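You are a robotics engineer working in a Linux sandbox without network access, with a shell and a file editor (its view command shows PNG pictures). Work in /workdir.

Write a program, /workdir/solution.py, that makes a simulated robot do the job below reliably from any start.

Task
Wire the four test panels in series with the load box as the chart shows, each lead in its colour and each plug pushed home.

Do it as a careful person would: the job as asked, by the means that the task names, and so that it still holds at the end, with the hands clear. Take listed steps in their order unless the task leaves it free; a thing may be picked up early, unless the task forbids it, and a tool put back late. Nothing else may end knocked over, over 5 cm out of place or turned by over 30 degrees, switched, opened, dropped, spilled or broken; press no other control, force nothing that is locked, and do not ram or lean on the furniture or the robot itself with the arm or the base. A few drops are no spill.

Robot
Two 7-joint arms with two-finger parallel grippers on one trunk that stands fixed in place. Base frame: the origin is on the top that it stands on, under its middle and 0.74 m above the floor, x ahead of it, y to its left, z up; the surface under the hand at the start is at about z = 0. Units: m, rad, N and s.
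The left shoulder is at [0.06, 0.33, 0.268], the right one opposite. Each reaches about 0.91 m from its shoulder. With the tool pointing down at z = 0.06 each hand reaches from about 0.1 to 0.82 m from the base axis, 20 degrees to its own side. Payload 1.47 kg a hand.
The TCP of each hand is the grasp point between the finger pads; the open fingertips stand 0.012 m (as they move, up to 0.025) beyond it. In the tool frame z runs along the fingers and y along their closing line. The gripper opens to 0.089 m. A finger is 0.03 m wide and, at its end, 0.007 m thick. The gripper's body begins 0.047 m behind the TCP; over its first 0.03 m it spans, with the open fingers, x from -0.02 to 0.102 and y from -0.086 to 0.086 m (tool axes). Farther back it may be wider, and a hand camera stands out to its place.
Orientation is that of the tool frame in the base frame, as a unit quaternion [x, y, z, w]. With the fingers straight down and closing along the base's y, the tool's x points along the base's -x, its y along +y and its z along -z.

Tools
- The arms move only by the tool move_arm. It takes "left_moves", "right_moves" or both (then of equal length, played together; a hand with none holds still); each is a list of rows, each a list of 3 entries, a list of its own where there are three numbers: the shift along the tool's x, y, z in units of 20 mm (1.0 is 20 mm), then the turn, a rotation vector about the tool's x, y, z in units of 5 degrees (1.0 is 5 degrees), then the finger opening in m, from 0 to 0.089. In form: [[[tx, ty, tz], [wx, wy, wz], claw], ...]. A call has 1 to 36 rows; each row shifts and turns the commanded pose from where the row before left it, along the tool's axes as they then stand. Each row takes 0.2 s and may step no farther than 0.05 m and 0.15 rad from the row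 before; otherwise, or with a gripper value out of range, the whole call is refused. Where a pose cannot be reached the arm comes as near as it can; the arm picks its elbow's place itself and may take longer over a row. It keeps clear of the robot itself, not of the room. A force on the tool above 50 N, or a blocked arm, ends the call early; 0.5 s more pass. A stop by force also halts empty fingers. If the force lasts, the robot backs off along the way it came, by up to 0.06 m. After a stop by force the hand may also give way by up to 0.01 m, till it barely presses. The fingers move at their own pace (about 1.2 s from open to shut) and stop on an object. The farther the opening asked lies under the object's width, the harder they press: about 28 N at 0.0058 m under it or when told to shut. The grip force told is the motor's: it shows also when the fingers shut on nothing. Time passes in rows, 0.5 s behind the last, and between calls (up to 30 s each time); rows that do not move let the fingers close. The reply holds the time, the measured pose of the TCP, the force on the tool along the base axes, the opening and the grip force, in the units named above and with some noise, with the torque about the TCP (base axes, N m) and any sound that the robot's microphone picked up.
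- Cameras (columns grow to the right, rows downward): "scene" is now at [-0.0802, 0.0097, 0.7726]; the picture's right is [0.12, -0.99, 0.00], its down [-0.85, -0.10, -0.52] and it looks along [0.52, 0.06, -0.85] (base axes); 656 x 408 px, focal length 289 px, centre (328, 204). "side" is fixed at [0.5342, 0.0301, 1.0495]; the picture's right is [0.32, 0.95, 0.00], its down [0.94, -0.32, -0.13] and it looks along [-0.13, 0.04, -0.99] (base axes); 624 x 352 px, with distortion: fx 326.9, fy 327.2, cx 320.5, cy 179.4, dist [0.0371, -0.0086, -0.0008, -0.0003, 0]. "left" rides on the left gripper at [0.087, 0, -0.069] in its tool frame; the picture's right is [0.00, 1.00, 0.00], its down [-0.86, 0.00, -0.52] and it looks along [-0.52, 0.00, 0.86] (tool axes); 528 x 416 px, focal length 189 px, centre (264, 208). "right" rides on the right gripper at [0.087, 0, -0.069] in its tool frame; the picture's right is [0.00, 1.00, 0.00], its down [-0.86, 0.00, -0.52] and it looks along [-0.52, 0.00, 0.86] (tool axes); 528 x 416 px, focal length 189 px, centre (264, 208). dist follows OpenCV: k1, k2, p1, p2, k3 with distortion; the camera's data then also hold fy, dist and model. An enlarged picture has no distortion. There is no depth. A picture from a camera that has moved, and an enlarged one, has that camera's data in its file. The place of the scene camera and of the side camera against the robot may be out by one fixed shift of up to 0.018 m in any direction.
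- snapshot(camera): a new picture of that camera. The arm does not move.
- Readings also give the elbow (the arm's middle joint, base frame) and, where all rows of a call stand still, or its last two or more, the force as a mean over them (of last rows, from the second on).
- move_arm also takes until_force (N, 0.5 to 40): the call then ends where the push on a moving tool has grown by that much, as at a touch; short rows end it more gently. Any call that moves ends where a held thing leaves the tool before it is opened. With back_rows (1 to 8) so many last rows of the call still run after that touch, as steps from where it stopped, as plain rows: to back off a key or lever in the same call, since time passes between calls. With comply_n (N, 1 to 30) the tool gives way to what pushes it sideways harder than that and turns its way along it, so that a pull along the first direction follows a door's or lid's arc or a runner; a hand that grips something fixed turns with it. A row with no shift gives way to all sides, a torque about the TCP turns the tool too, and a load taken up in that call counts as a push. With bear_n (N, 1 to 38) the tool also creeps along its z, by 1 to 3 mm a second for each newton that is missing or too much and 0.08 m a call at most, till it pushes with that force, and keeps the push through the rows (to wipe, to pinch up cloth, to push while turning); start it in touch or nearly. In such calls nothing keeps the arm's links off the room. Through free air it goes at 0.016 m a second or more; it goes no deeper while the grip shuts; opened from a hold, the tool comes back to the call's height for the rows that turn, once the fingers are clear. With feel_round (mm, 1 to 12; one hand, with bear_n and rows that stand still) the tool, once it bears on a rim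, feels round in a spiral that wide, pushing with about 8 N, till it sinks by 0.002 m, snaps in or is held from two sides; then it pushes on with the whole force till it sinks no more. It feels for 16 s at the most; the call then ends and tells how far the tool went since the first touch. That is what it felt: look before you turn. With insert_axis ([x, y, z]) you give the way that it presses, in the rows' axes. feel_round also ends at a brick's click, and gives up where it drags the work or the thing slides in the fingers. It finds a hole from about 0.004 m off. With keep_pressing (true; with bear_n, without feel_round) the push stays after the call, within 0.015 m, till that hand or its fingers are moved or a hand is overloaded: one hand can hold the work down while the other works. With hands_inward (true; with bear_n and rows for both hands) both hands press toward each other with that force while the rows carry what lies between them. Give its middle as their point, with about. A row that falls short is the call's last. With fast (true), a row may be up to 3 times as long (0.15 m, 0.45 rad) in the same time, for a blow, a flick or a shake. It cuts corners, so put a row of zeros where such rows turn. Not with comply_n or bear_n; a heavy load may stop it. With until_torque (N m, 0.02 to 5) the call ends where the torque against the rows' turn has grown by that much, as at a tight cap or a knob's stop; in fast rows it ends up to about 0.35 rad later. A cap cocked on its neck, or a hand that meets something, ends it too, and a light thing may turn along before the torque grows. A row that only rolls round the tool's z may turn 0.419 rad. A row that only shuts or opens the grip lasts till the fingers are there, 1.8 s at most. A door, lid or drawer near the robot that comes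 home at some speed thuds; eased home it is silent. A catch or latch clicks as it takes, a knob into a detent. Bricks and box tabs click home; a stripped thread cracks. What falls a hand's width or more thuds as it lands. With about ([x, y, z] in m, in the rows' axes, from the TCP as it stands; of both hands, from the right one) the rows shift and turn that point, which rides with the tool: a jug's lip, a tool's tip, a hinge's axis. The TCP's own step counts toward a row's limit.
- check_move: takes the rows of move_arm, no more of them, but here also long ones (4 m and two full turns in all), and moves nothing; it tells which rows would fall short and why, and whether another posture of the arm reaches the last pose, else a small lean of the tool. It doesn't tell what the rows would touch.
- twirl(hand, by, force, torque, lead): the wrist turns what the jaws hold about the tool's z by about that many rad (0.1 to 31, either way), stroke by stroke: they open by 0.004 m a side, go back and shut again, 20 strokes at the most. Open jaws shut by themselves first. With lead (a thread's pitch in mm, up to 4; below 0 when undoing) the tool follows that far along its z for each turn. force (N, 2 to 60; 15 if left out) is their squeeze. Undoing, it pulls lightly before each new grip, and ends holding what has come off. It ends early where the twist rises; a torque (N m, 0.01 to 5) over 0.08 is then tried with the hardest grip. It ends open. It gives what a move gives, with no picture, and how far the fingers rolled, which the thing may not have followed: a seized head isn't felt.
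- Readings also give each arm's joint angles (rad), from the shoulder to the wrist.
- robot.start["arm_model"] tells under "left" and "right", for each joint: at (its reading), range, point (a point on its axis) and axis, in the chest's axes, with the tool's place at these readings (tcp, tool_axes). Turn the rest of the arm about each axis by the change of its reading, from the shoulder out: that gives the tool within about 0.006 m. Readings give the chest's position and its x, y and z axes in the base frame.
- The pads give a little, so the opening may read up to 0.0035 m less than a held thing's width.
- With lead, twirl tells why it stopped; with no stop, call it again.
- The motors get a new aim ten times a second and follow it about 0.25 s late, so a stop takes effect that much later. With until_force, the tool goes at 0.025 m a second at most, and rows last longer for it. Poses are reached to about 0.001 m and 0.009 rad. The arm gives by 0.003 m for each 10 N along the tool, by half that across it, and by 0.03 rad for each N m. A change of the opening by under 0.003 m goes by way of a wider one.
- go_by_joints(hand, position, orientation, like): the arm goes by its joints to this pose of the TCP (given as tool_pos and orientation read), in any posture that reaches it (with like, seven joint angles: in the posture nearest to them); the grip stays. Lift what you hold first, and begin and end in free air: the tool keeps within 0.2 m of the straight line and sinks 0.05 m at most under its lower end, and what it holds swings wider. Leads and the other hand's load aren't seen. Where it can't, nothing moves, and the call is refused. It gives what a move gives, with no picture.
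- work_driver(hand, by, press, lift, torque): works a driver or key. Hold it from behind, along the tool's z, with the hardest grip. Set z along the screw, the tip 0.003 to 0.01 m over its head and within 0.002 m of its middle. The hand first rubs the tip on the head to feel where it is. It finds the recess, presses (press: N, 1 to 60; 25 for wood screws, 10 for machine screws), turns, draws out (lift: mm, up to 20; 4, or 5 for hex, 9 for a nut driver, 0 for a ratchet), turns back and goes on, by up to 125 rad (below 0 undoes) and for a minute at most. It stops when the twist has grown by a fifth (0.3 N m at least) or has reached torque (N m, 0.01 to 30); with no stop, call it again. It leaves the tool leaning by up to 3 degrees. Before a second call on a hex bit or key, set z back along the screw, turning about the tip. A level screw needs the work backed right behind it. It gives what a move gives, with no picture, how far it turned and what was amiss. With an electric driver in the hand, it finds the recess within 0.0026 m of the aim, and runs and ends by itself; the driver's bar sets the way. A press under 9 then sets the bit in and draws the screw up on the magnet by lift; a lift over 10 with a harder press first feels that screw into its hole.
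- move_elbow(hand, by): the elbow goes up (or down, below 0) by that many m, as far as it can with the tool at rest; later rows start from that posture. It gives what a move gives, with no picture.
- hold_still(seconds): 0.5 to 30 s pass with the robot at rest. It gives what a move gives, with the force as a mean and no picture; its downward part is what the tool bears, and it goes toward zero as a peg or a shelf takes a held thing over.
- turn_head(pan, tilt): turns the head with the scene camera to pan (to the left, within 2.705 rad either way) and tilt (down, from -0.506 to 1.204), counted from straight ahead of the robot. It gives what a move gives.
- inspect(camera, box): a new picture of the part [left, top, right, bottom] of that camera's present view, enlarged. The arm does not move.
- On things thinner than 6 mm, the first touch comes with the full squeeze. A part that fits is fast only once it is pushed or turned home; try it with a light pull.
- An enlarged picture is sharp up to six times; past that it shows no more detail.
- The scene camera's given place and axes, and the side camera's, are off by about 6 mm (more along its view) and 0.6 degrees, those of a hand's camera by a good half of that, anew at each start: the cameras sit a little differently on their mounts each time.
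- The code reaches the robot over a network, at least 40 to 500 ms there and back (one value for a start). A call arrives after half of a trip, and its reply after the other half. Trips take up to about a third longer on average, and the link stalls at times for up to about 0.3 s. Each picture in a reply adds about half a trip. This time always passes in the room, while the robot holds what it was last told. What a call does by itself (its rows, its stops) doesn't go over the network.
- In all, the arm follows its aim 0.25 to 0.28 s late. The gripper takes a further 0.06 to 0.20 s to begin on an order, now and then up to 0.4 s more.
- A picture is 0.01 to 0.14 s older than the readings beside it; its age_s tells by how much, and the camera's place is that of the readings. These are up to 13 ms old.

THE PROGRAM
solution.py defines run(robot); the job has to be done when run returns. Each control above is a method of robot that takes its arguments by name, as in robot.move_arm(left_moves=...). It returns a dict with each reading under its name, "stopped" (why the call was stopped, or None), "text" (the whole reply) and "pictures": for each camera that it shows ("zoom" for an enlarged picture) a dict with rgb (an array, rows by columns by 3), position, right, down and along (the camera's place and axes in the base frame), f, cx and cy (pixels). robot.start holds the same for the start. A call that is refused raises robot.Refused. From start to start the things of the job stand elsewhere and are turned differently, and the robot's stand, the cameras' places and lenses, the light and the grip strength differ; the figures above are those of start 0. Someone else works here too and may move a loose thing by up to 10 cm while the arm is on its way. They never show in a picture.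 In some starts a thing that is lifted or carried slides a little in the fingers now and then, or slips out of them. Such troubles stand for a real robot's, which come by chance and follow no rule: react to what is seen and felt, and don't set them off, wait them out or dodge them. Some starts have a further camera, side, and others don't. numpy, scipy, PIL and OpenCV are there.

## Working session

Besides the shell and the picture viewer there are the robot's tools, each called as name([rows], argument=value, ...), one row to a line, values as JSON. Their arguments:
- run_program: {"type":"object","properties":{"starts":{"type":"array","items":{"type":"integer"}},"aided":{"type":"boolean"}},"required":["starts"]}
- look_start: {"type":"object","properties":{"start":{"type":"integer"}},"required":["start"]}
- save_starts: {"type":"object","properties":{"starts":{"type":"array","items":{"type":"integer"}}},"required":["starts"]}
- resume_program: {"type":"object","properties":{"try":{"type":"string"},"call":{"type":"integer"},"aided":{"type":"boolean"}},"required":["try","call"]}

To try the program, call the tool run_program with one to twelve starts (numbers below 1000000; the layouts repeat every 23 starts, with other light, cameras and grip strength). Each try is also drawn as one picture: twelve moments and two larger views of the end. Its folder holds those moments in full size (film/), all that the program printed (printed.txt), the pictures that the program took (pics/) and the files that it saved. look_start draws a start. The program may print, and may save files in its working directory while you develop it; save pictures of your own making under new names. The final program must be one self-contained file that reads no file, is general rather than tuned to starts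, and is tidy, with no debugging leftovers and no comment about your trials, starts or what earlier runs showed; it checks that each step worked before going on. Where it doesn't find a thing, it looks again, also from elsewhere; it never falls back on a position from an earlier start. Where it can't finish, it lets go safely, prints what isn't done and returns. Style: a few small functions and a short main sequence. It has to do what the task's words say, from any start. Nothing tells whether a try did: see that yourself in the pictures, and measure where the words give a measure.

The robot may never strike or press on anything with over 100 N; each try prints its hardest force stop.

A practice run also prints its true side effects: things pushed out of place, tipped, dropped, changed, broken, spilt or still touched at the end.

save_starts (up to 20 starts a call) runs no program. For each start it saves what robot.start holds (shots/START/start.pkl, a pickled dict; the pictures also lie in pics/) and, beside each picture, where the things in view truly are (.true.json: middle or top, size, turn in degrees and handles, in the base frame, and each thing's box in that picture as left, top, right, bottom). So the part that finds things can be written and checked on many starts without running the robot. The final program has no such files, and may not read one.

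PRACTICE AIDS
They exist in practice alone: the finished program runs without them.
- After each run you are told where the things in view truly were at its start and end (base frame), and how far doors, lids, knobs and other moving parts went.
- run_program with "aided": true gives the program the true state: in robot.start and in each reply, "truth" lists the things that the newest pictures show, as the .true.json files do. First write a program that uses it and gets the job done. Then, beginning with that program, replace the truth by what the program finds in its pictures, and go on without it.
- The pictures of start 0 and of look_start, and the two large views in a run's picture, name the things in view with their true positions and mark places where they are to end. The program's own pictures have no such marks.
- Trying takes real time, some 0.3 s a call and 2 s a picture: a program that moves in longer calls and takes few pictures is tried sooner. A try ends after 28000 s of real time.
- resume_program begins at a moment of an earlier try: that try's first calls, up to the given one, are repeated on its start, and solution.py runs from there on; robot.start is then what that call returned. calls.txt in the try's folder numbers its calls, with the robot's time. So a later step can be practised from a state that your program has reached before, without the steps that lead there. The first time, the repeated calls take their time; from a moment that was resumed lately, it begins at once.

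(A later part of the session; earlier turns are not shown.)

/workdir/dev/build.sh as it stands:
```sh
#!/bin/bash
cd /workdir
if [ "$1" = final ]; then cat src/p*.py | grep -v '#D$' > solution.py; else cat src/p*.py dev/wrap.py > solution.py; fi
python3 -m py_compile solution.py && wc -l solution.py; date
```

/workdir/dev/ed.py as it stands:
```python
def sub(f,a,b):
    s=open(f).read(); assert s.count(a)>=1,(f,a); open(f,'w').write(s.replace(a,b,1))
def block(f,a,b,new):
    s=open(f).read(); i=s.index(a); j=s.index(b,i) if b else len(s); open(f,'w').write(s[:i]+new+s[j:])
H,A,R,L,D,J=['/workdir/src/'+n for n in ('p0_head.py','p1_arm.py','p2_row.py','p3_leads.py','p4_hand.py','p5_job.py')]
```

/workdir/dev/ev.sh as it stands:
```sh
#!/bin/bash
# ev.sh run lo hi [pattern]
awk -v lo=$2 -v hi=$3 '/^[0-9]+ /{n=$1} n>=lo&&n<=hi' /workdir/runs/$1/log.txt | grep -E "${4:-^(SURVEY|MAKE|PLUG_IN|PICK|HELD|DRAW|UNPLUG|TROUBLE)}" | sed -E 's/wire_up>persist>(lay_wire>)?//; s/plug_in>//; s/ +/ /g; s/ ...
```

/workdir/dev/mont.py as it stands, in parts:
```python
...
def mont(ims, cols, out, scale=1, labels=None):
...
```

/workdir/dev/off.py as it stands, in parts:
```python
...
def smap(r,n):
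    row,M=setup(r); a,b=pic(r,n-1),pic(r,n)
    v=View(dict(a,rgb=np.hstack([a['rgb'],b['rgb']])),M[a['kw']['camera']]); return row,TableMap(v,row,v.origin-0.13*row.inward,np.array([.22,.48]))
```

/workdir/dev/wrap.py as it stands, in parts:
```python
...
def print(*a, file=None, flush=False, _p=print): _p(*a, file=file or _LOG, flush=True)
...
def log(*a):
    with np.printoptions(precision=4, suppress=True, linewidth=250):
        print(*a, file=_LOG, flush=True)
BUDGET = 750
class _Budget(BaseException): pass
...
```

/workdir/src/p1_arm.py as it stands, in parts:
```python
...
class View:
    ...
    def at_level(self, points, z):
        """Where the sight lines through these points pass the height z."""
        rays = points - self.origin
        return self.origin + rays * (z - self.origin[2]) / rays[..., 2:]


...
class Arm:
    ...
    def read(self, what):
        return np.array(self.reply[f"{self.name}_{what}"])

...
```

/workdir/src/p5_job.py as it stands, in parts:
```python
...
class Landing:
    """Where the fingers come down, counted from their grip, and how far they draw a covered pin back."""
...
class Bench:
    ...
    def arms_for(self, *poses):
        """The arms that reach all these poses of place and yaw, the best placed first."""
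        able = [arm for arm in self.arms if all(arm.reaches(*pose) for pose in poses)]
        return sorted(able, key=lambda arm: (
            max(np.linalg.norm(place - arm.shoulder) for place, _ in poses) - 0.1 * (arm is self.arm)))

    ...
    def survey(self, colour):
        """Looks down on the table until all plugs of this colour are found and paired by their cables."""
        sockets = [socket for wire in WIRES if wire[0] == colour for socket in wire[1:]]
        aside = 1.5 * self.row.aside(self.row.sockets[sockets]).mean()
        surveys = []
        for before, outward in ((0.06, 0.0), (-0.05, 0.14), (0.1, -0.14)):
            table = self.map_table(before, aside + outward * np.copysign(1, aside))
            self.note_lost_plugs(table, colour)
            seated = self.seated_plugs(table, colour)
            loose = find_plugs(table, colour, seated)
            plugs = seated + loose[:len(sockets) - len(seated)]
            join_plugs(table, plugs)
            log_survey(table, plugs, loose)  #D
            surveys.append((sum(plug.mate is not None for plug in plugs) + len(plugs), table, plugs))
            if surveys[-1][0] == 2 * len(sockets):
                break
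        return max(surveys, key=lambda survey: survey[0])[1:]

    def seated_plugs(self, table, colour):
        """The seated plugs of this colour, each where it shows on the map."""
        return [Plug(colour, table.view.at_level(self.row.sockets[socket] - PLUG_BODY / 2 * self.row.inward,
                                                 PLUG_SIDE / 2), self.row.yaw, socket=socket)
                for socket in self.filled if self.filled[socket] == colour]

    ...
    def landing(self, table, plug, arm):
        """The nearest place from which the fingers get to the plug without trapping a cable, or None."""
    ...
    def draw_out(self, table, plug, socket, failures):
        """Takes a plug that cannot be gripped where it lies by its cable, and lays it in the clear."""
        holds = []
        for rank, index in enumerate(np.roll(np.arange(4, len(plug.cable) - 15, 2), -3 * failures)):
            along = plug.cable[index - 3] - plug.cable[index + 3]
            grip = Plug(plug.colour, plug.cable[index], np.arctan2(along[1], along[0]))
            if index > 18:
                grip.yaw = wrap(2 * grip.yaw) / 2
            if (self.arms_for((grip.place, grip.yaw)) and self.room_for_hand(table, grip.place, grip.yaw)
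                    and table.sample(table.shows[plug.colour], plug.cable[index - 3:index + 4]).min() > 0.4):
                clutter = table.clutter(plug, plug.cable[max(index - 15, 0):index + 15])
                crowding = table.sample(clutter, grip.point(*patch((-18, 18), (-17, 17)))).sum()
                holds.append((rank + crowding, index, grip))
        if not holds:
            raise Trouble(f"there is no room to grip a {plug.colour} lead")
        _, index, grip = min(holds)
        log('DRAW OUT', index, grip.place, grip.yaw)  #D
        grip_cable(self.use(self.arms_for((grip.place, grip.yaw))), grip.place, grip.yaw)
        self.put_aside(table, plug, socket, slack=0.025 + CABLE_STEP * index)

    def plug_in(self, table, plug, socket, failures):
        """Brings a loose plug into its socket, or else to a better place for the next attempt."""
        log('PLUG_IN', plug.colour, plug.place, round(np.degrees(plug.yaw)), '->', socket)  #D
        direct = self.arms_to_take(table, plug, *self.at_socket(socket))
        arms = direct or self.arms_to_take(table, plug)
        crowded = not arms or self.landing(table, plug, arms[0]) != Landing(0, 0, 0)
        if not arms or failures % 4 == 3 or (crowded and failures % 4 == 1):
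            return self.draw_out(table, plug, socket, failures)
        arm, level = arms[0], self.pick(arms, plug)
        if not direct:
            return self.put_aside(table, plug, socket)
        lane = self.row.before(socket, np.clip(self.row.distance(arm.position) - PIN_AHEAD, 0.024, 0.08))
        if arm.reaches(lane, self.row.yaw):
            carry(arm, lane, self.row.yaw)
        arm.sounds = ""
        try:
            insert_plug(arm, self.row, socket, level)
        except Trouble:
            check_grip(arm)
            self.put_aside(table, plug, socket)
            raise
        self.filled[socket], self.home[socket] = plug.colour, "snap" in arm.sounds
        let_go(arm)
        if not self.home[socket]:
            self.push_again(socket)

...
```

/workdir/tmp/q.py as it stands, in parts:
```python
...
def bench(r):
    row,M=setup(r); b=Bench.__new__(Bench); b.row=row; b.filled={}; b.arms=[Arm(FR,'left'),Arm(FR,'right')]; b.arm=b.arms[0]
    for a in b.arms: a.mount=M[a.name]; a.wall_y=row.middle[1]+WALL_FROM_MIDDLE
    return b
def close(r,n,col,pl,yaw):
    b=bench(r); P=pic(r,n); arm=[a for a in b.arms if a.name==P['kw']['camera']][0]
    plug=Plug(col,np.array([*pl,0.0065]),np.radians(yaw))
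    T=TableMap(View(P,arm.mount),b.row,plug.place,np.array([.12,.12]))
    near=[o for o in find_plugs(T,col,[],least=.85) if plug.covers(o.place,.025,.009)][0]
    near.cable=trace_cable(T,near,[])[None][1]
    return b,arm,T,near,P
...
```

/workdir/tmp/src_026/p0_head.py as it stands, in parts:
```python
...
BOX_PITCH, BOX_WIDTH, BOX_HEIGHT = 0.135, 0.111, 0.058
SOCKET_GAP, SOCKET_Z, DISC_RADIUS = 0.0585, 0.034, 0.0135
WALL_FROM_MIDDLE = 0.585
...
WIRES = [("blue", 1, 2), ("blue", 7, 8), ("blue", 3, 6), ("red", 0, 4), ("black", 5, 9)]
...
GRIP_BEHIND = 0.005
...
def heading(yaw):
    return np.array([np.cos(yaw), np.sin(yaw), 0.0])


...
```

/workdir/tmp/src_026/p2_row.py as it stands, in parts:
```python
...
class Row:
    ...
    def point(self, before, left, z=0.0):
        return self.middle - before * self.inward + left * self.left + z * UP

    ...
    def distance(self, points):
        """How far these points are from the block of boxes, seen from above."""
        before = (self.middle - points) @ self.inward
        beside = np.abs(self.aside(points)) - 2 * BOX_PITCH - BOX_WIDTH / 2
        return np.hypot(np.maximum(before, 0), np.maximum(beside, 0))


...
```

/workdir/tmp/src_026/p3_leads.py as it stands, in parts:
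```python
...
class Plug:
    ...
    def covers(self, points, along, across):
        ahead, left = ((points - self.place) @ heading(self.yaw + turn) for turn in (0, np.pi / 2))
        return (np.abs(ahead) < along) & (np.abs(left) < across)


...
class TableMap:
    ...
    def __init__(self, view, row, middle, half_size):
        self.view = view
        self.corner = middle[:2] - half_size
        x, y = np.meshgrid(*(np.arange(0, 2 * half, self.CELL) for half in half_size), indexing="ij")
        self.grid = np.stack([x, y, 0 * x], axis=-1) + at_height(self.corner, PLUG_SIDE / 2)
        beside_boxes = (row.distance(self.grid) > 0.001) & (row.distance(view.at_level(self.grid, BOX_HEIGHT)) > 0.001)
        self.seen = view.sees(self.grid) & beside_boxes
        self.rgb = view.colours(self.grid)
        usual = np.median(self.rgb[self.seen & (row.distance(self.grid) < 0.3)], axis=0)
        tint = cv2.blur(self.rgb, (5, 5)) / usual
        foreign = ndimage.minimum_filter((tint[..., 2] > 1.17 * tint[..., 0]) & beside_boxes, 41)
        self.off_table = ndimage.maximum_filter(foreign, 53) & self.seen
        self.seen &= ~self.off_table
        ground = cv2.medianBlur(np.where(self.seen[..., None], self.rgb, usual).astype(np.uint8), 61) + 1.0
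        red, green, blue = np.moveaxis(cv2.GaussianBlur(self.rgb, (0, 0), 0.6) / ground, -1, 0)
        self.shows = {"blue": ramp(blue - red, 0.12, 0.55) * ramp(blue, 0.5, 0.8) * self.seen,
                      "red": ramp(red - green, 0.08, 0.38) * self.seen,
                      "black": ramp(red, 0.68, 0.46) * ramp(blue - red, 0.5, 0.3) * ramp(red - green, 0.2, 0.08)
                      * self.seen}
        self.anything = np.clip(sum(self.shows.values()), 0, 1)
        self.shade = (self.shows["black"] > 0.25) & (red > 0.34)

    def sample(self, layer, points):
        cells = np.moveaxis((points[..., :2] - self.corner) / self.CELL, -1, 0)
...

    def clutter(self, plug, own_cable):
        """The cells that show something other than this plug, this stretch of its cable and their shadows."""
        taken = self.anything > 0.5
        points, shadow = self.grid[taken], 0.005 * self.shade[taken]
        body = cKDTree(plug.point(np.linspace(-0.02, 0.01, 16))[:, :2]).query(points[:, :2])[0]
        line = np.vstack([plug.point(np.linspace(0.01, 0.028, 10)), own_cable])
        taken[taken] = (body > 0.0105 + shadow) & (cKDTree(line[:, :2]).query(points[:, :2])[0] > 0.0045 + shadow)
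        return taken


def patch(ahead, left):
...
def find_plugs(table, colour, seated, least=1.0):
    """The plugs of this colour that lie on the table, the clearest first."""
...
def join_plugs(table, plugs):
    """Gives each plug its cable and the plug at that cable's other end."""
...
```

View /workdir/tmp/a.png

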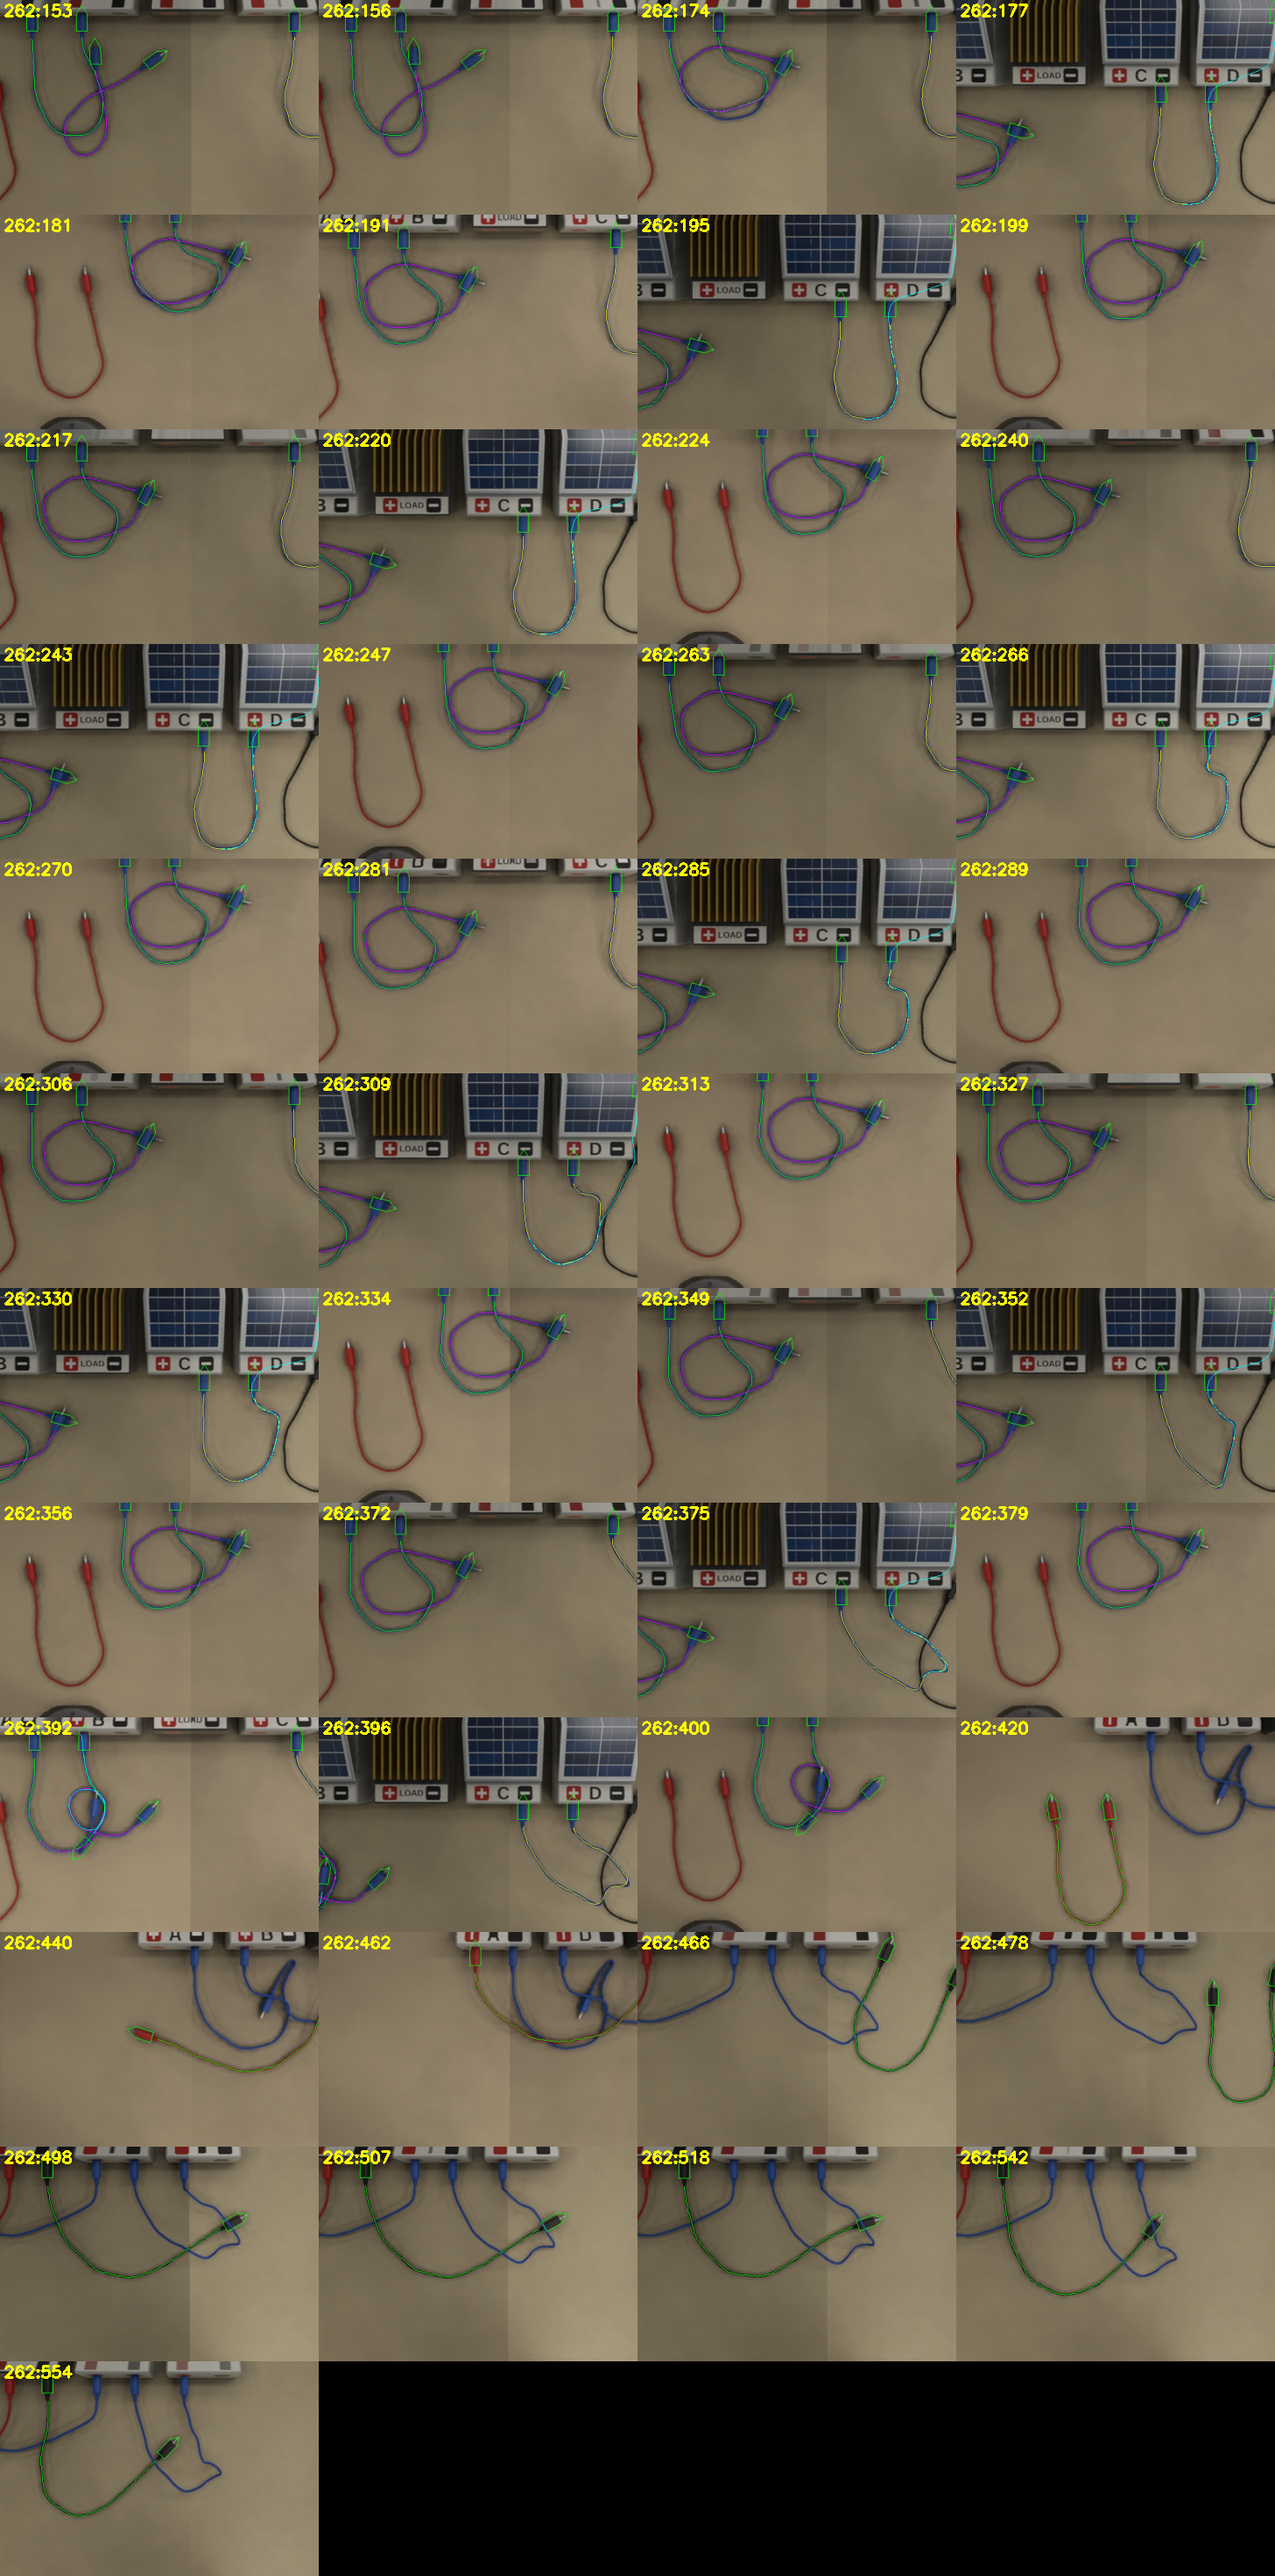

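```bash
cd /workdir && sed -n '1,42p' src/p2_row.py; cat > tmp/r.py <<'E'
exec(open('/workdir/tmp/q.py').read().split("if sys.argv")[0])
I=[];N=[]
r='030_start262'
b,arm,T,near,P=close(r,158,'blue',(.4025,.1493),2)
cl=T.clutter(near,near.cable[:25]); im=np.ascontiguousarray(T.rgb.astype('u1')[...,::-1]); I.append(cv2.resize(im[::-1,::-1].copy(),(520,520))); im[cl]=(0,255,255); I.append(cv2.resize(im[::-1,::-1],(520,520)))
row,T=smap(r,195); im=T.rgb.astype('u1')[...,::-1].copy(); im[~T.seen]//=2; I.append(cv2.resize(im[::-1,::-1][:300,450:750],(520,520)))
mont(I,3,'/workdir/tmp/a.png',1,['a','b','c'])
E
python3 tmp/r.py; for s in 285 308 331; do dev/ev.sh 030_start$s 140 260 '^(PLUG_IN|PICK|DRAW|UNPLUG|TROUBLE|GIVE)' 120; echo; done
```

```text
# ---------------------------------------------------------------- the boxes

class Row:
    """The ten sockets. A plug goes into one along its yaw."""

    def __init__(self, red_discs):
        along = red_discs[0] - red_discs[-1]
        self.yaw = np.arctan2(-along[0], along[1])
        self.inward, self.left = heading(self.yaw), heading(self.yaw + np.pi / 2)
        self.sockets = np.array([disc - gap * self.left for disc in red_discs for gap in (0, SOCKET_GAP)])
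        self.middle = at_height(self.sockets.mean(axis=0), 0)

    def point(self, before, left, z=0.0):
        return self.middle - before * self.inward + left * self.left + z * UP

    def before(self, socket, gap=0.012):
        """Where the fingers are while the pin that they hold stands so far before this socket."""
        return self.sockets[socket] - (gap + PIN_AHEAD) * self.inward

    def aside(self, points):
        return (points - self.middle) @ self.left

    def side_of(self, wire):
        return np.copysign(1, self.aside(self.sockets[list(wire[1:])]).sum())

    def distance(self, points):
        """How far these points are from the block of boxes, seen from above."""
        before = (self.middle - points) @ self.inward
        beside = np.abs(self.aside(points)) - 2 * BOX_PITCH - BOX_WIDTH / 2
        return np.hypot(np.maximum(before, 0), np.maximum(beside, 0))


def redness(rgb):
    return (rgb[..., 0] - rgb[..., 1]) / (rgb[..., 0] + rgb[..., 1] + 20)


def spot_row(robot):
    """Finds the boxes roughly with the head camera, by their red discs and red plus signs."""
    x, y = np.meshgrid(np.arange(0.3, 0.7, 0.004), np.arange(-0.3, 0.3, 0.004))
    middle = np.stack([x, y, np.full_like(x, SOCKET_Z)], axis=-1)
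    bench = np.array([[0.35, 0.55, 0], [0.35, -0.55, 0], [0.7, 0, BOX_HEIGHT]])
    view = View(take_picture(robot, "scene", box_around(View(take_picture(robot, "scene")), bench)))
PLUG_IN blue [0.3881 0.1055] -29 -> 6
PICK 157 score 1.34 (0.0, 0.01, 0.0) 
PLUG_IN blue [0.3994 0.0549] -68 -> 3
PICK 177 score 1.38 (0.0, 0.0, 0.0) 
PLUG_IN red [0.3431 0.3076] 8 -> 4
PICK 202 score 1.41 (0.0, 0.0, 0.0) 
PLUG_IN red [0.3297 0.3224] 71 -> 0
PICK 222 score 1.40 (0.0, 0.0, 0.0) 
PLUG_IN black [ 0.4715 -0.3518] -24 -> 5
DRAW OUT 6 [ 0.4238 -0.3311] -0.4248534766085745
PLUG_IN black [ 0.3927 -0.3509] 1 -> 5

PLUG_IN blue [0.4028 0.1494] 2 -> 6
PICK 159 score 1.22 (-0.024, 0.0, 0.049) 
GIVE WAY
GIVE WAY
TROUBLE a lead got caught while it was carried
PLUG_IN blue [0.3852 0.0855] -11 -> 6
DRAW OUT 10 [0.3246 0.1111] -0.9275103687731152
GIVE WAY
GIVE WAY
TROUBLE a lead got caught while it was carried
PLUG_IN blue [0.37 0.0116] -127 -> 3
PICK 194 score 1.37 (0.0, 0.0, 0.0) 
PLUG_IN blue [0.365 0.1475] 10 -> 6
PICK 216 score 1.27 (0.0, 0.0, 0.025) 
GIVE WAY
TROUBLE the plug has shifted in the fingers
PLUG_IN blue [0.3821 0.0475] 16 -> 6
PICK 239 score 1.39 (0.0, 0.0, 0.0) 

PLUG_IN blue [0.3353 0.0578] -51 -> 6
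PICK 159 score 1.36 (0.0, 0.0, 0.0) 
PLUG_IN blue [0.4325 0.1151] -8 -> 3
PICK 182 score 1.37 (0.0, 0.0, 0.0) 
PLUG_IN red [0.3417 0.3071] 9 -> 4
PICK 206 score 1.42 (0.0, 0.0, 0.0) 
PLUG_IN red [0.3268 0.3223] 72 -> 0
PICK 226 score 1.42 (0.0, 0.0, 0.0) 
PLUG_IN black [ 0.4705 -0.349] -19 -> 5
DRAW OUT 4 [ 0.4294 -0.3334] -0.4267665692970211
```

View /workdir/tmp/a.png

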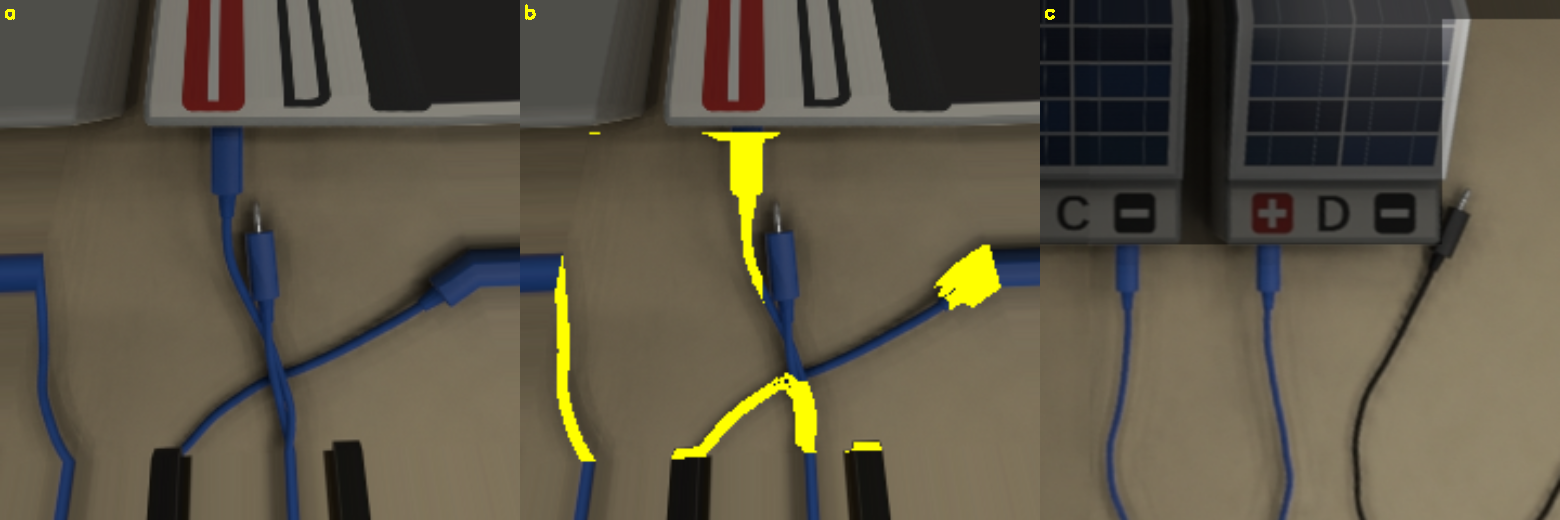

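```bash
cd /workdir && for r in runs/0{20,21,23,25,26,30}_start*; do grep -B2 "^Trying again: the fingers did not get hold" $r/log.txt | grep -v "^--" | grep -v Trying | sed -E 's/wire_up>persist>(lay_wire>|check_wire>)*//; s/><genexpr>//; s/ +/ /g; s/\[.stops so far[^]]*N.,?//; s/plug_in>draw_out>//' | cut -c1-150 | sed "s|^|${r#runs/} |"; done; grep -h "grip_cable>set_claw" runs/0{20,21,23,25,26,30}_start*/log.txt | wc -l; dev/ev.sh 030_start275 160 190 . 220 | cut -c1-260
```

```text
021_start145 197 grip_cable>move R t=504.0 [0.3858, -0.2023, 0.032] yaw -48.8 F [0.4, -0.5, 2.0] w 0.0158 ey -0.3066 {'until_force': 4} ['stopped in row 15 (right 
021_start145 198 grip_cable>set_claw>rest R t=505.5 [0.385, -0.2022, 0.0316] yaw -48.7 F [1.9, 0.8, 1.5] w 0.0 ey -0.3066 
026_start216 543 grip_cable>move R t=1362.9 [0.2671, -0.1583, 0.0286] yaw -48.2 F [-1.7, 0.2, 2.7] w 0.0161 ey -0.3277 {'until_force': 4}  'stopped in row 15 (righ
026_start216 544 grip_cable>set_claw>rest R t=1364.5 [0.2673, -0.1581, 0.0282] yaw -48.2 F [-0.3, -0.1, 1.6] w 0.0 ey -0.3281 ]
030_start262 184 grip_cable>move L t=477.2 [0.408, 0.1318, 0.0302] yaw -104.5 F [0.4, -0.1, 1.3] w 0.0155 ey 0.28 {'until_force': 4} ['stopped in row 15 (left hand
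030_start262 185 grip_cable>set_claw>rest L t=478.7 [0.4065, 0.1319, 0.0292] yaw -104.5 F [-0.4, 0.3, 1.3] w 0.0 ey 0.28 
030_start262 274 grip_cable>move L t=732.5 [0.3942, 0.2215, 0.0296] yaw -46.5 F [0.4, -0.8, 3.0] w 0.016 ey 0.3088 {'until_force': 4} ['stopped in row 14 (left han
030_start262 275 grip_cable>set_claw>rest L t=734.0 [0.3931, 0.2214, 0.0291] yaw -46.7 F [-0.4, -0.4, -0.3] w 0.0 ey 0.3088 
030_start262 511 grip_cable>move R t=1417.1 [0.3352, -0.264, 0.0287] yaw -58.0 F [0.0, 0.2, 3.5] w 0.0161 ey -0.3296 {'until_force': 4} ['stopped in row 15 (right 
030_start262 512 grip_cable>set_claw>rest R t=1418.8 [0.3351, -0.264, 0.0288] yaw -57.9 F [-0.2, 0.4, 0.5] w 0.0001 ey -0.3296 
76
160 pick>grip_plug>set_claw>rest><genexpr> R t=329.8 [0.395, -0.1544, 0.031] yaw -29.4 F [-0.4, 0.4, 0.5] w 0.0135 ey -0.2932 
161 pick>grip_plug>move><genexpr> R t=331.8 [0.3658, -0.1383, 0.032] yaw -29.4 F [0.1, -1.1, -1.8] w 0.0132 ey -0.2911 {'until_force': 6} 
162 carry>move><genexpr> R t=335.8 [0.3664, -0.1106, 0.0817] yaw -3.1 F [0.5, -1.7, -1.5] w 0.0132 ey -0.3059 {'until_force': 5} ['stopped in row 9 (right hand): the force on the tool changed by as much as was asked; the
GIVE WAY
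163 carry>give_way>move><genexpr> R t=337.8 [0.3879, -0.1313, 0.0821] yaw -3.7 F [-0.6, 0.3, 1.2] w 0.0132 ey -0.3071 {'until_force': 5} 
164 carry>move><genexpr> R t=339.8 [0.3657, -0.1088, 0.0814] yaw -0.2 F [2.2, -2.8, -2.2] w 0.0132 ey -0.3068 {'until_force': 5} 
165 insert_plug>carry>move><genexpr> R t=342.5 [0.4113, -0.0948, 0.0818] yaw 0.3 F [-0.8, -1.8, -1.8] w 0.0132 ey -0.2887 {'until_force': 5} 
166 insert_plug>held_pin>held_outline>look_at>look inspect {'camera': 'right', 'box': [217, 167, 305, 236]}
167 insert_plug>held_pin>held_outline>move><genexpr> R t=343.9 [0.4234, -0.1063, 0.0828] yaw 0.3 F [-1.3, -0.3, 0.2] w 0.0132 ey -0.2893 {'until_force': 5} 
168 insert_plug>held_pin>held_outline>look_at>look inspect {'camera': 'right', 'box': [217, 167, 305, 236]}
HELD 168 pin [42.4 0. 28.5] pitch -16.6 level 24.5 face 28.9
169 insert_plug>move><genexpr> R t=346.3 [0.4137, -0.1073, 0.0494] yaw 0.2 F [-0.1, 0.1, 0.3] w 0.0132 ey -0.2863 {'until_force': 5} 
170 insert_plug>move><genexpr> R t=348.1 [0.4188, -0.1074, 0.0494] yaw 0.2 F [-0.4, 0.3, -1.0] w 0.0132 ey -0.2855 {'until_force': 4} ['stopped in row 6 (right hand): the force on the tool changed by as much as was asked
 touch depth -1.0 [-1.0395 0.5261 0.1034]
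171 insert_plug>push_in>rest><genexpr> R t=365.2 [0.4274, -0.1121, 0.0494] yaw 0.4 F [-6.3, 3.9, 1.0] w 0.0126 ey -0.283 {'bear_n': 15, 'feel_round': 5} ['the right tool went since the first touch: [0.008, -0.0046, 0.001
172 insert_plug>push_in>rest><genexpr> R t=367.4 [0.4331, -0.1129, 0.0437] yaw 1.1 F [-14.9, 4.8, -4.4] w 0.0132 ey -0.2856 {'bear_n': 18} 
 final depth 13.1 [13.1306 -4.4209 -5.9841]
173 let_go>set_claw>rest><genexpr> R t=369.0 [0.433, -0.1129, 0.0437] yaw 1.1 F [-0.3, 0.2, -0.9] w 0.0247 ey -0.2856 
174 let_go>move><genexpr> R t=371.3 [0.4308, -0.1145, 0.0872] yaw 0.1 F [-0.3, -0.4, -0.7] w 0.0247 ey -0.3055 {'until_force': 8} 
175 let_go>rise>move><genexpr> R t=373.1 [0.4288, -0.117, 0.1035] yaw -0.1 F [-2.3, -1.4, -3.7] w 0.0249 ey -0.3095 {'until_force': 5} ['stopped in row 3 (right hand): the force on the tool changed by as much as was aske
176 let_go>rise>give_way>move><genexpr> R t=375.0 [0.4149, -0.1428, 0.105] yaw -0.1 F [0.0, -0.2, -0.9] w 0.0248 ey -0.3262 {'until_force': 5} 
177 let_go>rise>move><genexpr> R t=377.0 [0.4147, -0.1425, 0.1273] yaw -0.2 F [0.4, -0.4, 0.4] w 0.0248 ey -0.3311 {'until_force': 5} ['stopped in row 3 (right hand): the force on the tool changed by as much as was asked
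178 let_go>rise>give_way>move><genexpr> R t=378.7 [0.4443, -0.1486, 0.1276] yaw -0.0 F [0.0, 0.2, -0.1] w 0.0248 ey -0.3214 {'until_force': 5} 
179 let_go>rise>move><genexpr> R t=380.2 [0.4434, -0.1488, 0.15] yaw -0.0 F [-0.2, -0.1, -0.4] w 0.0248 ey -0.3361 {'until_force': 5} 
180 push_again>grip_seated>swing R t=381.5 [0.4426, -0.1075, 0.1501] yaw -0.1 F [0.7, -0.6, 0.0] w 0.0248 ey -0.3008 
181 push_again>grip_seated>move><genexpr> R t=382.8 [0.4413, -0.1081, 0.0824] yaw 0.2 F [-0.7, 1.0, 0.3] w 0.0248 ey -0.2851 
182 push_again>grip_seated>settle>move><genexpr> R t=383.6 [0.4431, -0.1086, 0.082] yaw -0.1 F [-0.3, -0.2, -0.3] w 0.0248 ey -0.2829 
183 push_again>grip_seated>settle>move><genexpr> R t=384.4 [0.4429, -0.1067, 0.082] yaw 0.1 F [-0.3, 0.7, -0.5] w 0.0248 ey -0.2818 
184 push_again>grip_seated>settle>move><genexpr> R t=385.1 [0.4429, -0.1079, 0.0821] yaw 0.0 F [0.0, -0.5, 0.2] w 0.0248 ey -0.2821 
185 push_again>grip_seated>move><genexpr> R t=386.9 [0.4417, -0.108, 0.0528] yaw 0.0 F [-0.1, -0.1, 1.3] w 0.0248 ey -0.2717 {'until_force': 4} 
186 push_again>grip_seated>set_claw>rest><genexpr> R t=388.2 [0.4417, -0.1082, 0.0529] yaw 0.0 F [0.6, -0.1, -0.7] w 0.0 ey -0.2739 
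Trying again: a plug has come out of its socket.
TROUBLE a plug has come out of its socket
187 free_hand>lay_down>let_go>set_claw>rest><genexpr> R t=389.4 [0.4417, -0.1078, 0.0529] yaw 0.0 F [0.4, 0.5, -0.7] w 0.0246 ey -0.27 
188 free_hand>lay_down>let_go>move><genexpr> R t=391.4 [0.4305, -0.1074, 0.0822] yaw 0.0 F [0.7, 0.2, -0.3] w 0.0246 ey -0.2842 {'until_force': 8} 
189 free_hand>lay_down>let_go>rise>move><genexpr> R t=394.6 [0.4304, -0.1076, 0.1499] yaw 0.0 F [0.5, 0.1, 0.8] w 0.0246 ey -0.3066 {'until_force': 5} 
190 survey>map_table>swing_camera>swing R t=396.5 [0.3208, -0.0017, 0.4808] yaw 0.1 F [0.0, -0.1, -0.6] w 0.0246 ey -0.3038 
```

```bash
cd /workdir && cp -r src tmp/src_030 && python3 - <<'E'
exec(open('/workdir/dev/ed.py').read())
sub(H,'''SOCKET_GAP, SOCKET_Z''','''PANEL_SET_BACK, PANEL_HEIGHT = 0.035, 0.12
SOCKET_GAP, SOCKET_Z''')
sub(L,'''        beside_boxes = (row.distance(self.grid) > 0.001) & (row.distance(view.at_level(self.grid, BOX_HEIGHT)) > 0.001)
''','''        sight_lines = np.array([self.grid, view.at_level(self.grid, BOX_HEIGHT),
                                view.at_level(self.grid, PANEL_HEIGHT) - PANEL_SET_BACK * row.inward])
        beside_boxes = row.distance(sight_lines).min(axis=0) > 0.001
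''')
sub(L,'''        self.shade = (self.shows["black"] > 0.25) & (red > 0.34)
''','''        self.shade = (self.shows["black"] > 0.25) & (red > 0.34)
        self.laid = np.zeros(x.shape, np.uint8)
''')
sub(L,'''    def clutter(self''','''    def mark_laid(self, cable):
        """Marks the cable of a finished lead as clutter, also where another cable runs along it."""
        cells = np.round((cable[:, :2] - self.corner) / self.CELL)[:, ::-1]
        cv2.polylines(self.laid, [cells.astype(np.int32)], False, 1, 2)

    def clutter(self''')
sub(L,'''        return taken

''','''        return taken | (self.laid > 0)

''')
sub(J,'''            join_plugs(table, plugs)
''','''            join_plugs(table, plugs)
            for plug in seated:
                if plug.mate in seated:
                    table.mark_laid(plug.cable)
''')
E
cat > tmp/laid.py <<'E'
exec(open('/workdir/tmp/q.py').read().split("if sys.argv")[0])
from multiprocessing import Pool
col={s:w[0] for w in WIRES for s in w[1:]}
def one(r):
    out=[]; L=[l for l in open(f'/workdir/runs/{r}/log.txt') if re.match('SURVEY|PLUG_IN|PICK|DRAW|TROUBLE|GIVE',l)]
    for i,l in enumerate(L[:-1]):
        if not (l.startswith('SURVEY') and L[i+1].startswith('PLUG_IN blue') and re.search(r'\[\d-\d ',l)): continue
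        if L[i-1].startswith('SURVEY') and '-x' in L[i-1]: continue
        n=int(l.split()[1]); S=[int(x) for m in re.findall(r'\[(\S+)-(\S+) c(\d+)',l) for x in m[:2] if x.isdigit()]
        after=[]
        for k in L[i+2:]:
            if k.startswith('SURVEY'): break
            after.append(k.strip()[:48])
        if len(after)==1 and '(0.0, 0.0, 0.0)' in after[0] and n%4: continue
        row,T=smap(r,n); b=bench(r); b.filled={s:col[s] for s in S}
        seated=b.seated_plugs(T,'blue'); plugs=seated+find_plugs(T,'blue',seated)[:6-len(seated)]; join_plugs(T,plugs)
        pl=np.array(L[i+1].split('[')[1].split(']')[0].split(),float)
        p=min(plugs,key=lambda p:np.linalg.norm(p.place-pl))
        if np.linalg.norm(p.place-pl)>0.005: continue
        arms=b.arms_for((p.point(-GRIP_BEHIND),p.yaw))
        if not arms: continue
        a=b.landing(T,p,arms[0])
        for q in seated:
            if q.mate in seated: T.mark_laid(q.cable)
        c=b.landing(T,p,arms[0]); f=lambda x: x and (float(x.ahead),float(x.left),round(float(x.draw_back),3))
        out.append((r,n,f(a),f(c),after))
    return out
R=[os.path.basename(d) for d in sorted(glob.glob('/workdir/runs/02[356]_start*')+glob.glob('/workdir/runs/030_start*'))]
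with Pool(2) as P: O=sum(P.map(one,R),[])
print(len(O))
for o in O:
    if o[2]!=o[3] or len(o[4])>1: print(*o)
E
time python3 tmp/laid.py
```

```text
78
025_start193 155 (0.008, -0.01, 0.0) (0.004, -0.015, 0.0) ['PICK 157 score 1.21 (-0.028, 0.0, 0.053)', 'TROUBLE a lead got caught or slipped out while i']
025_start193 171 (0.02, 0.0, 0.0) (0.02, 0.0, 0.0) ['DRAW OUT 10 [0.2911 0.135  0.0065] -1.0490602959', 'TROUBLE a lead got caught or slipped out while i']
025_start197 172 (-0.004, -0.01, 0.029) None ['PICK 174 score 1.21 (0.0, 0.0, 0.025)']
025_start198 223 (-0.012, 0.0, 0.037) None ['PICK 225 score 1.18 (0.0, 0.0, 0.025)']
025_start206 152 (-0.024, 0.0, 0.049) None ['PICK 155 score 1.20 None', 'TROUBLE a blue plug is no longer where it was se']
025_start206 158 (-0.024, 0.0, 0.049) None ['DRAW OUT 22 [ 0.3173 -0.0999  0.0065] -0.8920096']
026_start216 171 (-0.024, 0.0, 0.049) (0.008, -0.015, 0.0) ['PICK 173 score 1.20 (-0.024, 0.0, 0.049)', 'TROUBLE a lead got caught or slipped out while i']
026_start216 188 (0.0, -0.01, 0.025) None ['DRAW OUT 40 [0.295  0.246  0.0065] 0.64235961263']
026_start216 203 (0.036, 0.0, 0.0) (0.036, 0.0, 0.0) ['PICK 205 score 1.29 (0.028, 0.0, 0.0)', 'TROUBLE a lead got caught or slipped out while i', 'TROUBLE the left arm was stopped on its way', 'TROUBLE the left arm was stopped on its way']
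026_start229 130 (-0.024, 0.0, 0.049) None ['PICK 132 score 1.23 None', 'TROUBLE a blue plug is no longer where it was se']
026_start229 135 (-0.024, 0.0, 0.049) None ['DRAW OUT 20 [ 0.3343 -0.0905  0.0065] -0.9874748']
030_start262 156 (0.008, -0.01, 0.0) (0.004, -0.015, 0.0) ['PICK 158 score 1.22 (-0.024, 0.0, 0.049)', 'GIVE WAY', 'GIVE WAY', 'TROUBLE a lead got caught while it was carried']
030_start262 635 (0.016, 0.0, 0.0) (0.016, 0.0, 0.0) ['PICK 637 score 1.25 (0.016, 0.0, 0.0)', 'TROUBLE the plug has shifted in the fingers']
030_start267 182 (-0.016, 0.0, 0.041) None ['PICK 184 score 1.17 (0.0, 0.0, 0.025)']
030_start275 153 (-0.024, 0.0, 0.049) None ['PICK 156 score 1.00 (-0.008, 0.0, 0.033)', 'GIVE WAY', 'TROUBLE a plug has come out of its socket']
030_start275 192 (-0.012, 0.0, 0.037) None ['DRAW OUT 20 [ 0.3289 -0.0826  0.0065] -0.5711548']
030_start275 205 (0.0, 0.01, 0.0) (0.004, 0.015, 0.0) ['PICK 207 score 1.25 (0.0, 0.01, 0.0)', 'TROUBLE the fingers met something on their way t']
030_start275 214 (0.0, 0.015, 0.0) (0.004, 0.02, 0.0) ['DRAW OUT 14 [ 0.338  -0.0663  0.0065] -0.5110110']
030_start275 226 (0.0, 0.0, 0.025) None ['PICK 228 score 1.31 (0.0, 0.0, 0.025)', 'GIVE WAY', 'GIVE WAY', 'TROUBLE a lead got caught while it was carried']
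030_start275 244 (0.0, 0.0, 0.025) None ['DRAW OUT 10 [ 0.3331 -0.0712  0.0065] -0.3808183']
030_start291 163 (0.0, 0.0, 0.025) (-0.048, -0.01, 0.073) ['PICK 165 score 1.38 (0.0, -0.01, 0.0)']
030_start308 157 (0.008, -0.01, 0.0) (0.004, -0.015, 0.0) ['PICK 159 score 1.22 (-0.024, 0.0, 0.049)', 'GIVE WAY', 'GIVE WAY', 'TROUBLE a lead got caught while it was carried']
030_start308 175 (-0.02, 0.0, 0.045) (0.032, 0.0, 0.0) ['DRAW OUT 10 [0.3246 0.1111 0.0065] -0.9275103687', 'GIVE WAY', 'GIVE WAY', 'TROUBLE a lead got caught while it was carried']
030_start308 214 (0.0, 0.0, 0.025) (0.0, 0.0, 0.025) ['PICK 216 score 1.27 (0.0, 0.0, 0.025)', 'GIVE WAY', 'TROUBLE the plug has shifted in the fingers']
real	4m57.761s
user	7m50.656s
sys	0m42.882s
```

```bash
cd /workdir && python3 - <<'E'
exec(open('/workdir/dev/ed.py').read())
sub(L,'''        self.laid = np.zeros(x.shape, np.uint8)
''','''        self.laid_cables = np.zeros((0, 3))
''')
sub(L,'''    def mark_laid(self, cable):
        """Marks the cable of a finished lead as clutter, also where another cable runs along it."""
        cells = np.round((cable[:, :2] - self.corner) / self.CELL)[:, ::-1]
        cv2.polylines(self.laid, [cells.astype(np.int32)], False, 1, 2)

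''','')
sub(L,'''taken | (self.laid > 0)''','taken')
sub(J,'''            for plug in seated:
                if plug.mate in seated:
                    table.mark_laid(plug.cable)
''','''            table.laid_cables = np.vstack([table.laid_cables] + [plug.cable for plug in seated if plug.mate in seated])
''')
sub(J,'''                holds.append((rank + crowding, index, grip))
''','''                holds.append((rank + crowding + 8 * grip.covers(table.laid_cables, 0.018, 0.017).sum(), index, grip))
''')
sub(J,'''        crowded = not arms or self.landing(table, plug, arms[0]) != Landing(0, 0, 0)
        if not arms or failures % 4 == 3 or (crowded and failures % 4 == 1):
''','''        snared = plug.covers(table.laid_cables, 0.035, 0.009).any()
        crowded = snared or not arms or self.landing(table, plug, arms[0]) != Landing(0, 0, 0)
        if not arms or (snared, crowded, False, True)[failures % 4]:
''')
s=open('/workdir/tmp/laid.py').read()
a=s.index("        arms=b.arms_for"); c=s.index("    return out")
s=s[:a]+'''        laid=np.vstack([np.zeros((0,3))]+[q.cable for q in seated if q.mate in seated])
        near=p.covers(laid,0.035,0.02); d=laid[near]-p.place; al,le=d@heading(p.yaw),d@heading(p.yaw+np.pi/2)
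        out.append((r,n,bool(p.covers(laid,0.035,0.009).any()),(int(1000*al[np.abs(le).argmin()]),int(1000*np.abs(le).min())) if near.any() else None,after))
'''+s[c:].replace("o[2]!=o[3] or","o[3] or")
open('/workdir/tmp/laid.py','w').write(s)
E
time python3 tmp/laid.py | cut -c1-200
```

```text
78
023_start166 160 False (30, 12) ['PICK 162 score 1.17 (-0.012, 0.0, 0.037)']
023_start176 184 False (-34, 11) ['PICK 186 score 1.37 (0.004, -0.005, 0.0)']
023_start181 154 False (-28, 18) ['PICK 157 score 1.38 (0.008, -0.005, 0.0)']
025_start189 165 True (15, 8) ['DRAW OUT 4 [ 0.3447 -0.1273  0.0065] -0.73460999']
025_start193 155 True (-32, 0) ['PICK 157 score 1.21 (-0.028, 0.0, 0.053)', 'TROUBLE a lead got caught or slipped out while i']
025_start193 171 True (-34, 6) ['DRAW OUT 10 [0.2911 0.135  0.0065] -1.0490602959', 'TROUBLE a lead got caught or slipped out while i']
025_start197 172 True (-25, 0) ['PICK 174 score 1.21 (0.0, 0.0, 0.025)']
025_start198 223 True (-23, 0) ['PICK 225 score 1.18 (0.0, 0.0, 0.025)']
025_start199 172 True (9, 6) ['PICK 174 score 1.38 (0.0, -0.01, 0.0)']
025_start204 143 False (-33, 18) ['PICK 146 score 1.39 (0.0, -0.01, 0.0)']
025_start206 132 False (-34, 9) ['PICK 135 score 1.39 (0.0, 0.01, 0.0)']
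025_start206 152 True (-30, 0) ['PICK 155 score 1.20 None', 'TROUBLE a blue plug is no longer where it was se']
025_start206 158 True (-31, 0) ['DRAW OUT 22 [ 0.3173 -0.0999  0.0065] -0.8920096']
026_start216 171 True (-33, 0) ['PICK 173 score 1.20 (-0.024, 0.0, 0.049)', 'TROUBLE a lead got caught or slipped out while i']
026_start216 188 True (-34, 0) ['DRAW OUT 40 [0.295  0.246  0.0065] 0.64235961263']
026_start216 203 True (0, 0) ['PICK 205 score 1.29 (0.028, 0.0, 0.0)', 'TROUBLE a lead got caught or slipped out while i', 'TROUBLE the left arm was stopped on its way', 'TROUBLE the left arm was stop
026_start222 162 True (20, 8) ['PICK 164 score 1.38 (0.0, -0.01, 0.0)']
026_start229 130 True (-30, 0) ['PICK 132 score 1.23 None', 'TROUBLE a blue plug is no longer where it was se']
026_start229 135 True (-30, 0) ['DRAW OUT 20 [ 0.3343 -0.0905  0.0065] -0.9874748']
026_start229 168 False (-31, 15) ['DRAW OUT 28 [0.3146 0.0951 0.0065] 1.22296121702']
026_start245 167 True (13, 7) ['PICK 169 score 1.38 (0.0, -0.01, 0.0)']
030_start262 156 True (-34, 0) ['PICK 158 score 1.22 (-0.024, 0.0, 0.049)', 'GIVE WAY', 'GIVE WAY', 'TROUBLE a lead got caught while it was carried']
030_start262 635 True (-12, 0) ['PICK 637 score 1.25 (0.016, 0.0, 0.0)', 'TROUBLE the plug has shifted in the fingers']
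030_start267 182 True (-25, 0) ['PICK 184 score 1.17 (0.0, 0.0, 0.025)']
030_start268 174 True (24, 5) ['PICK 176 score 1.38 (0.0, -0.01, 0.0)']
030_start275 131 False (-31, 9) ['PICK 134 score 1.38 (0.008, 0.005, 0.0)']
030_start275 153 True (-32, 0) ['PICK 156 score 1.00 (-0.008, 0.0, 0.033)', 'GIVE WAY', 'TROUBLE a plug has come out of its socket']
030_start275 192 True (-18, 0) ['DRAW OUT 20 [ 0.3289 -0.0826  0.0065] -0.5711548']
030_start275 205 True (-32, 0) ['PICK 207 score 1.25 (0.0, 0.01, 0.0)', 'TROUBLE the fingers met something on their way t']
030_start275 214 True (-28, 0) ['DRAW OUT 14 [ 0.338  -0.0663  0.0065] -0.5110110']
030_start275 226 True (-8, 0) ['PICK 228 score 1.31 (0.0, 0.0, 0.025)', 'GIVE WAY', 'GIVE WAY', 'TROUBLE a lead got caught while it was carried']
030_start275 244 True (-17, 0) ['DRAW OUT 10 [ 0.3331 -0.0712  0.0065] -0.3808183']
030_start291 163 True (6, 5) ['PICK 165 score 1.38 (0.0, -0.01, 0.0)']
030_start308 157 True (-33, 0) ['PICK 159 score 1.22 (-0.024, 0.0, 0.049)', 'GIVE WAY', 'GIVE WAY', 'TROUBLE a lead got caught while it was carried']
030_start308 175 True (-30, 0) ['DRAW OUT 10 [0.3246 0.1111 0.0065] -0.9275103687', 'GIVE WAY', 'GIVE WAY', 'TROUBLE a lead got caught while it was carried']
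030_start308 214 True (28, 0) ['PICK 216 score 1.27 (0.0, 0.0, 0.025)', 'GIVE WAY', 'TROUBLE the plug has shifted in the fingers']
real	5m1.805s
user	7m52.979s
sys	0m46.088s
```

```bash
cd /workdir && python3 - <<'E'
exec(open('/workdir/dev/ed.py').read())
sub(J,'table.laid_cables, 0.035, 0.009','table.laid_cables, 0.036, 0.004')
E
cat > tmp/r.py <<'E'
exec(open('/workdir/tmp/q.py').read().split("if sys.argv")[0])
I=[]
for r,n in (('030_start262',195),('030_start262',466),('030_start253',36)):
    row,T=smap(r,n); im=T.rgb.astype('u1')[...,::-1].copy(); im[~T.seen]//=2; I.append(im[::-1,::-1][:300])
    print([[round(float(p.score),2) for p in find_plugs(T,c,[])] for c in ('blue','red','black')])
cv2.imwrite('/workdir/tmp/a.png',np.vstack(I))
E
python3 tmp/r.py; sed -i 's/^BUDGET = 750/BUDGET = 1100/' dev/wrap.py; dev/build.sh
```

```text
[[1.42, 1.4, 1.36, 1.3, 1.24, 1.03], [1.27], [1.16, 1.14]]
[[1.43, 1.42, 1.39, 1.31, 1.31, 1.1, 1.03], [1.37], [1.27, 1.24]]
[[1.39, 1.37, 1.37, 1.35, 1.33, 1.31], [], [1.4, 1.33]]
1207 solution.py
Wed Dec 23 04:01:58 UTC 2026
```

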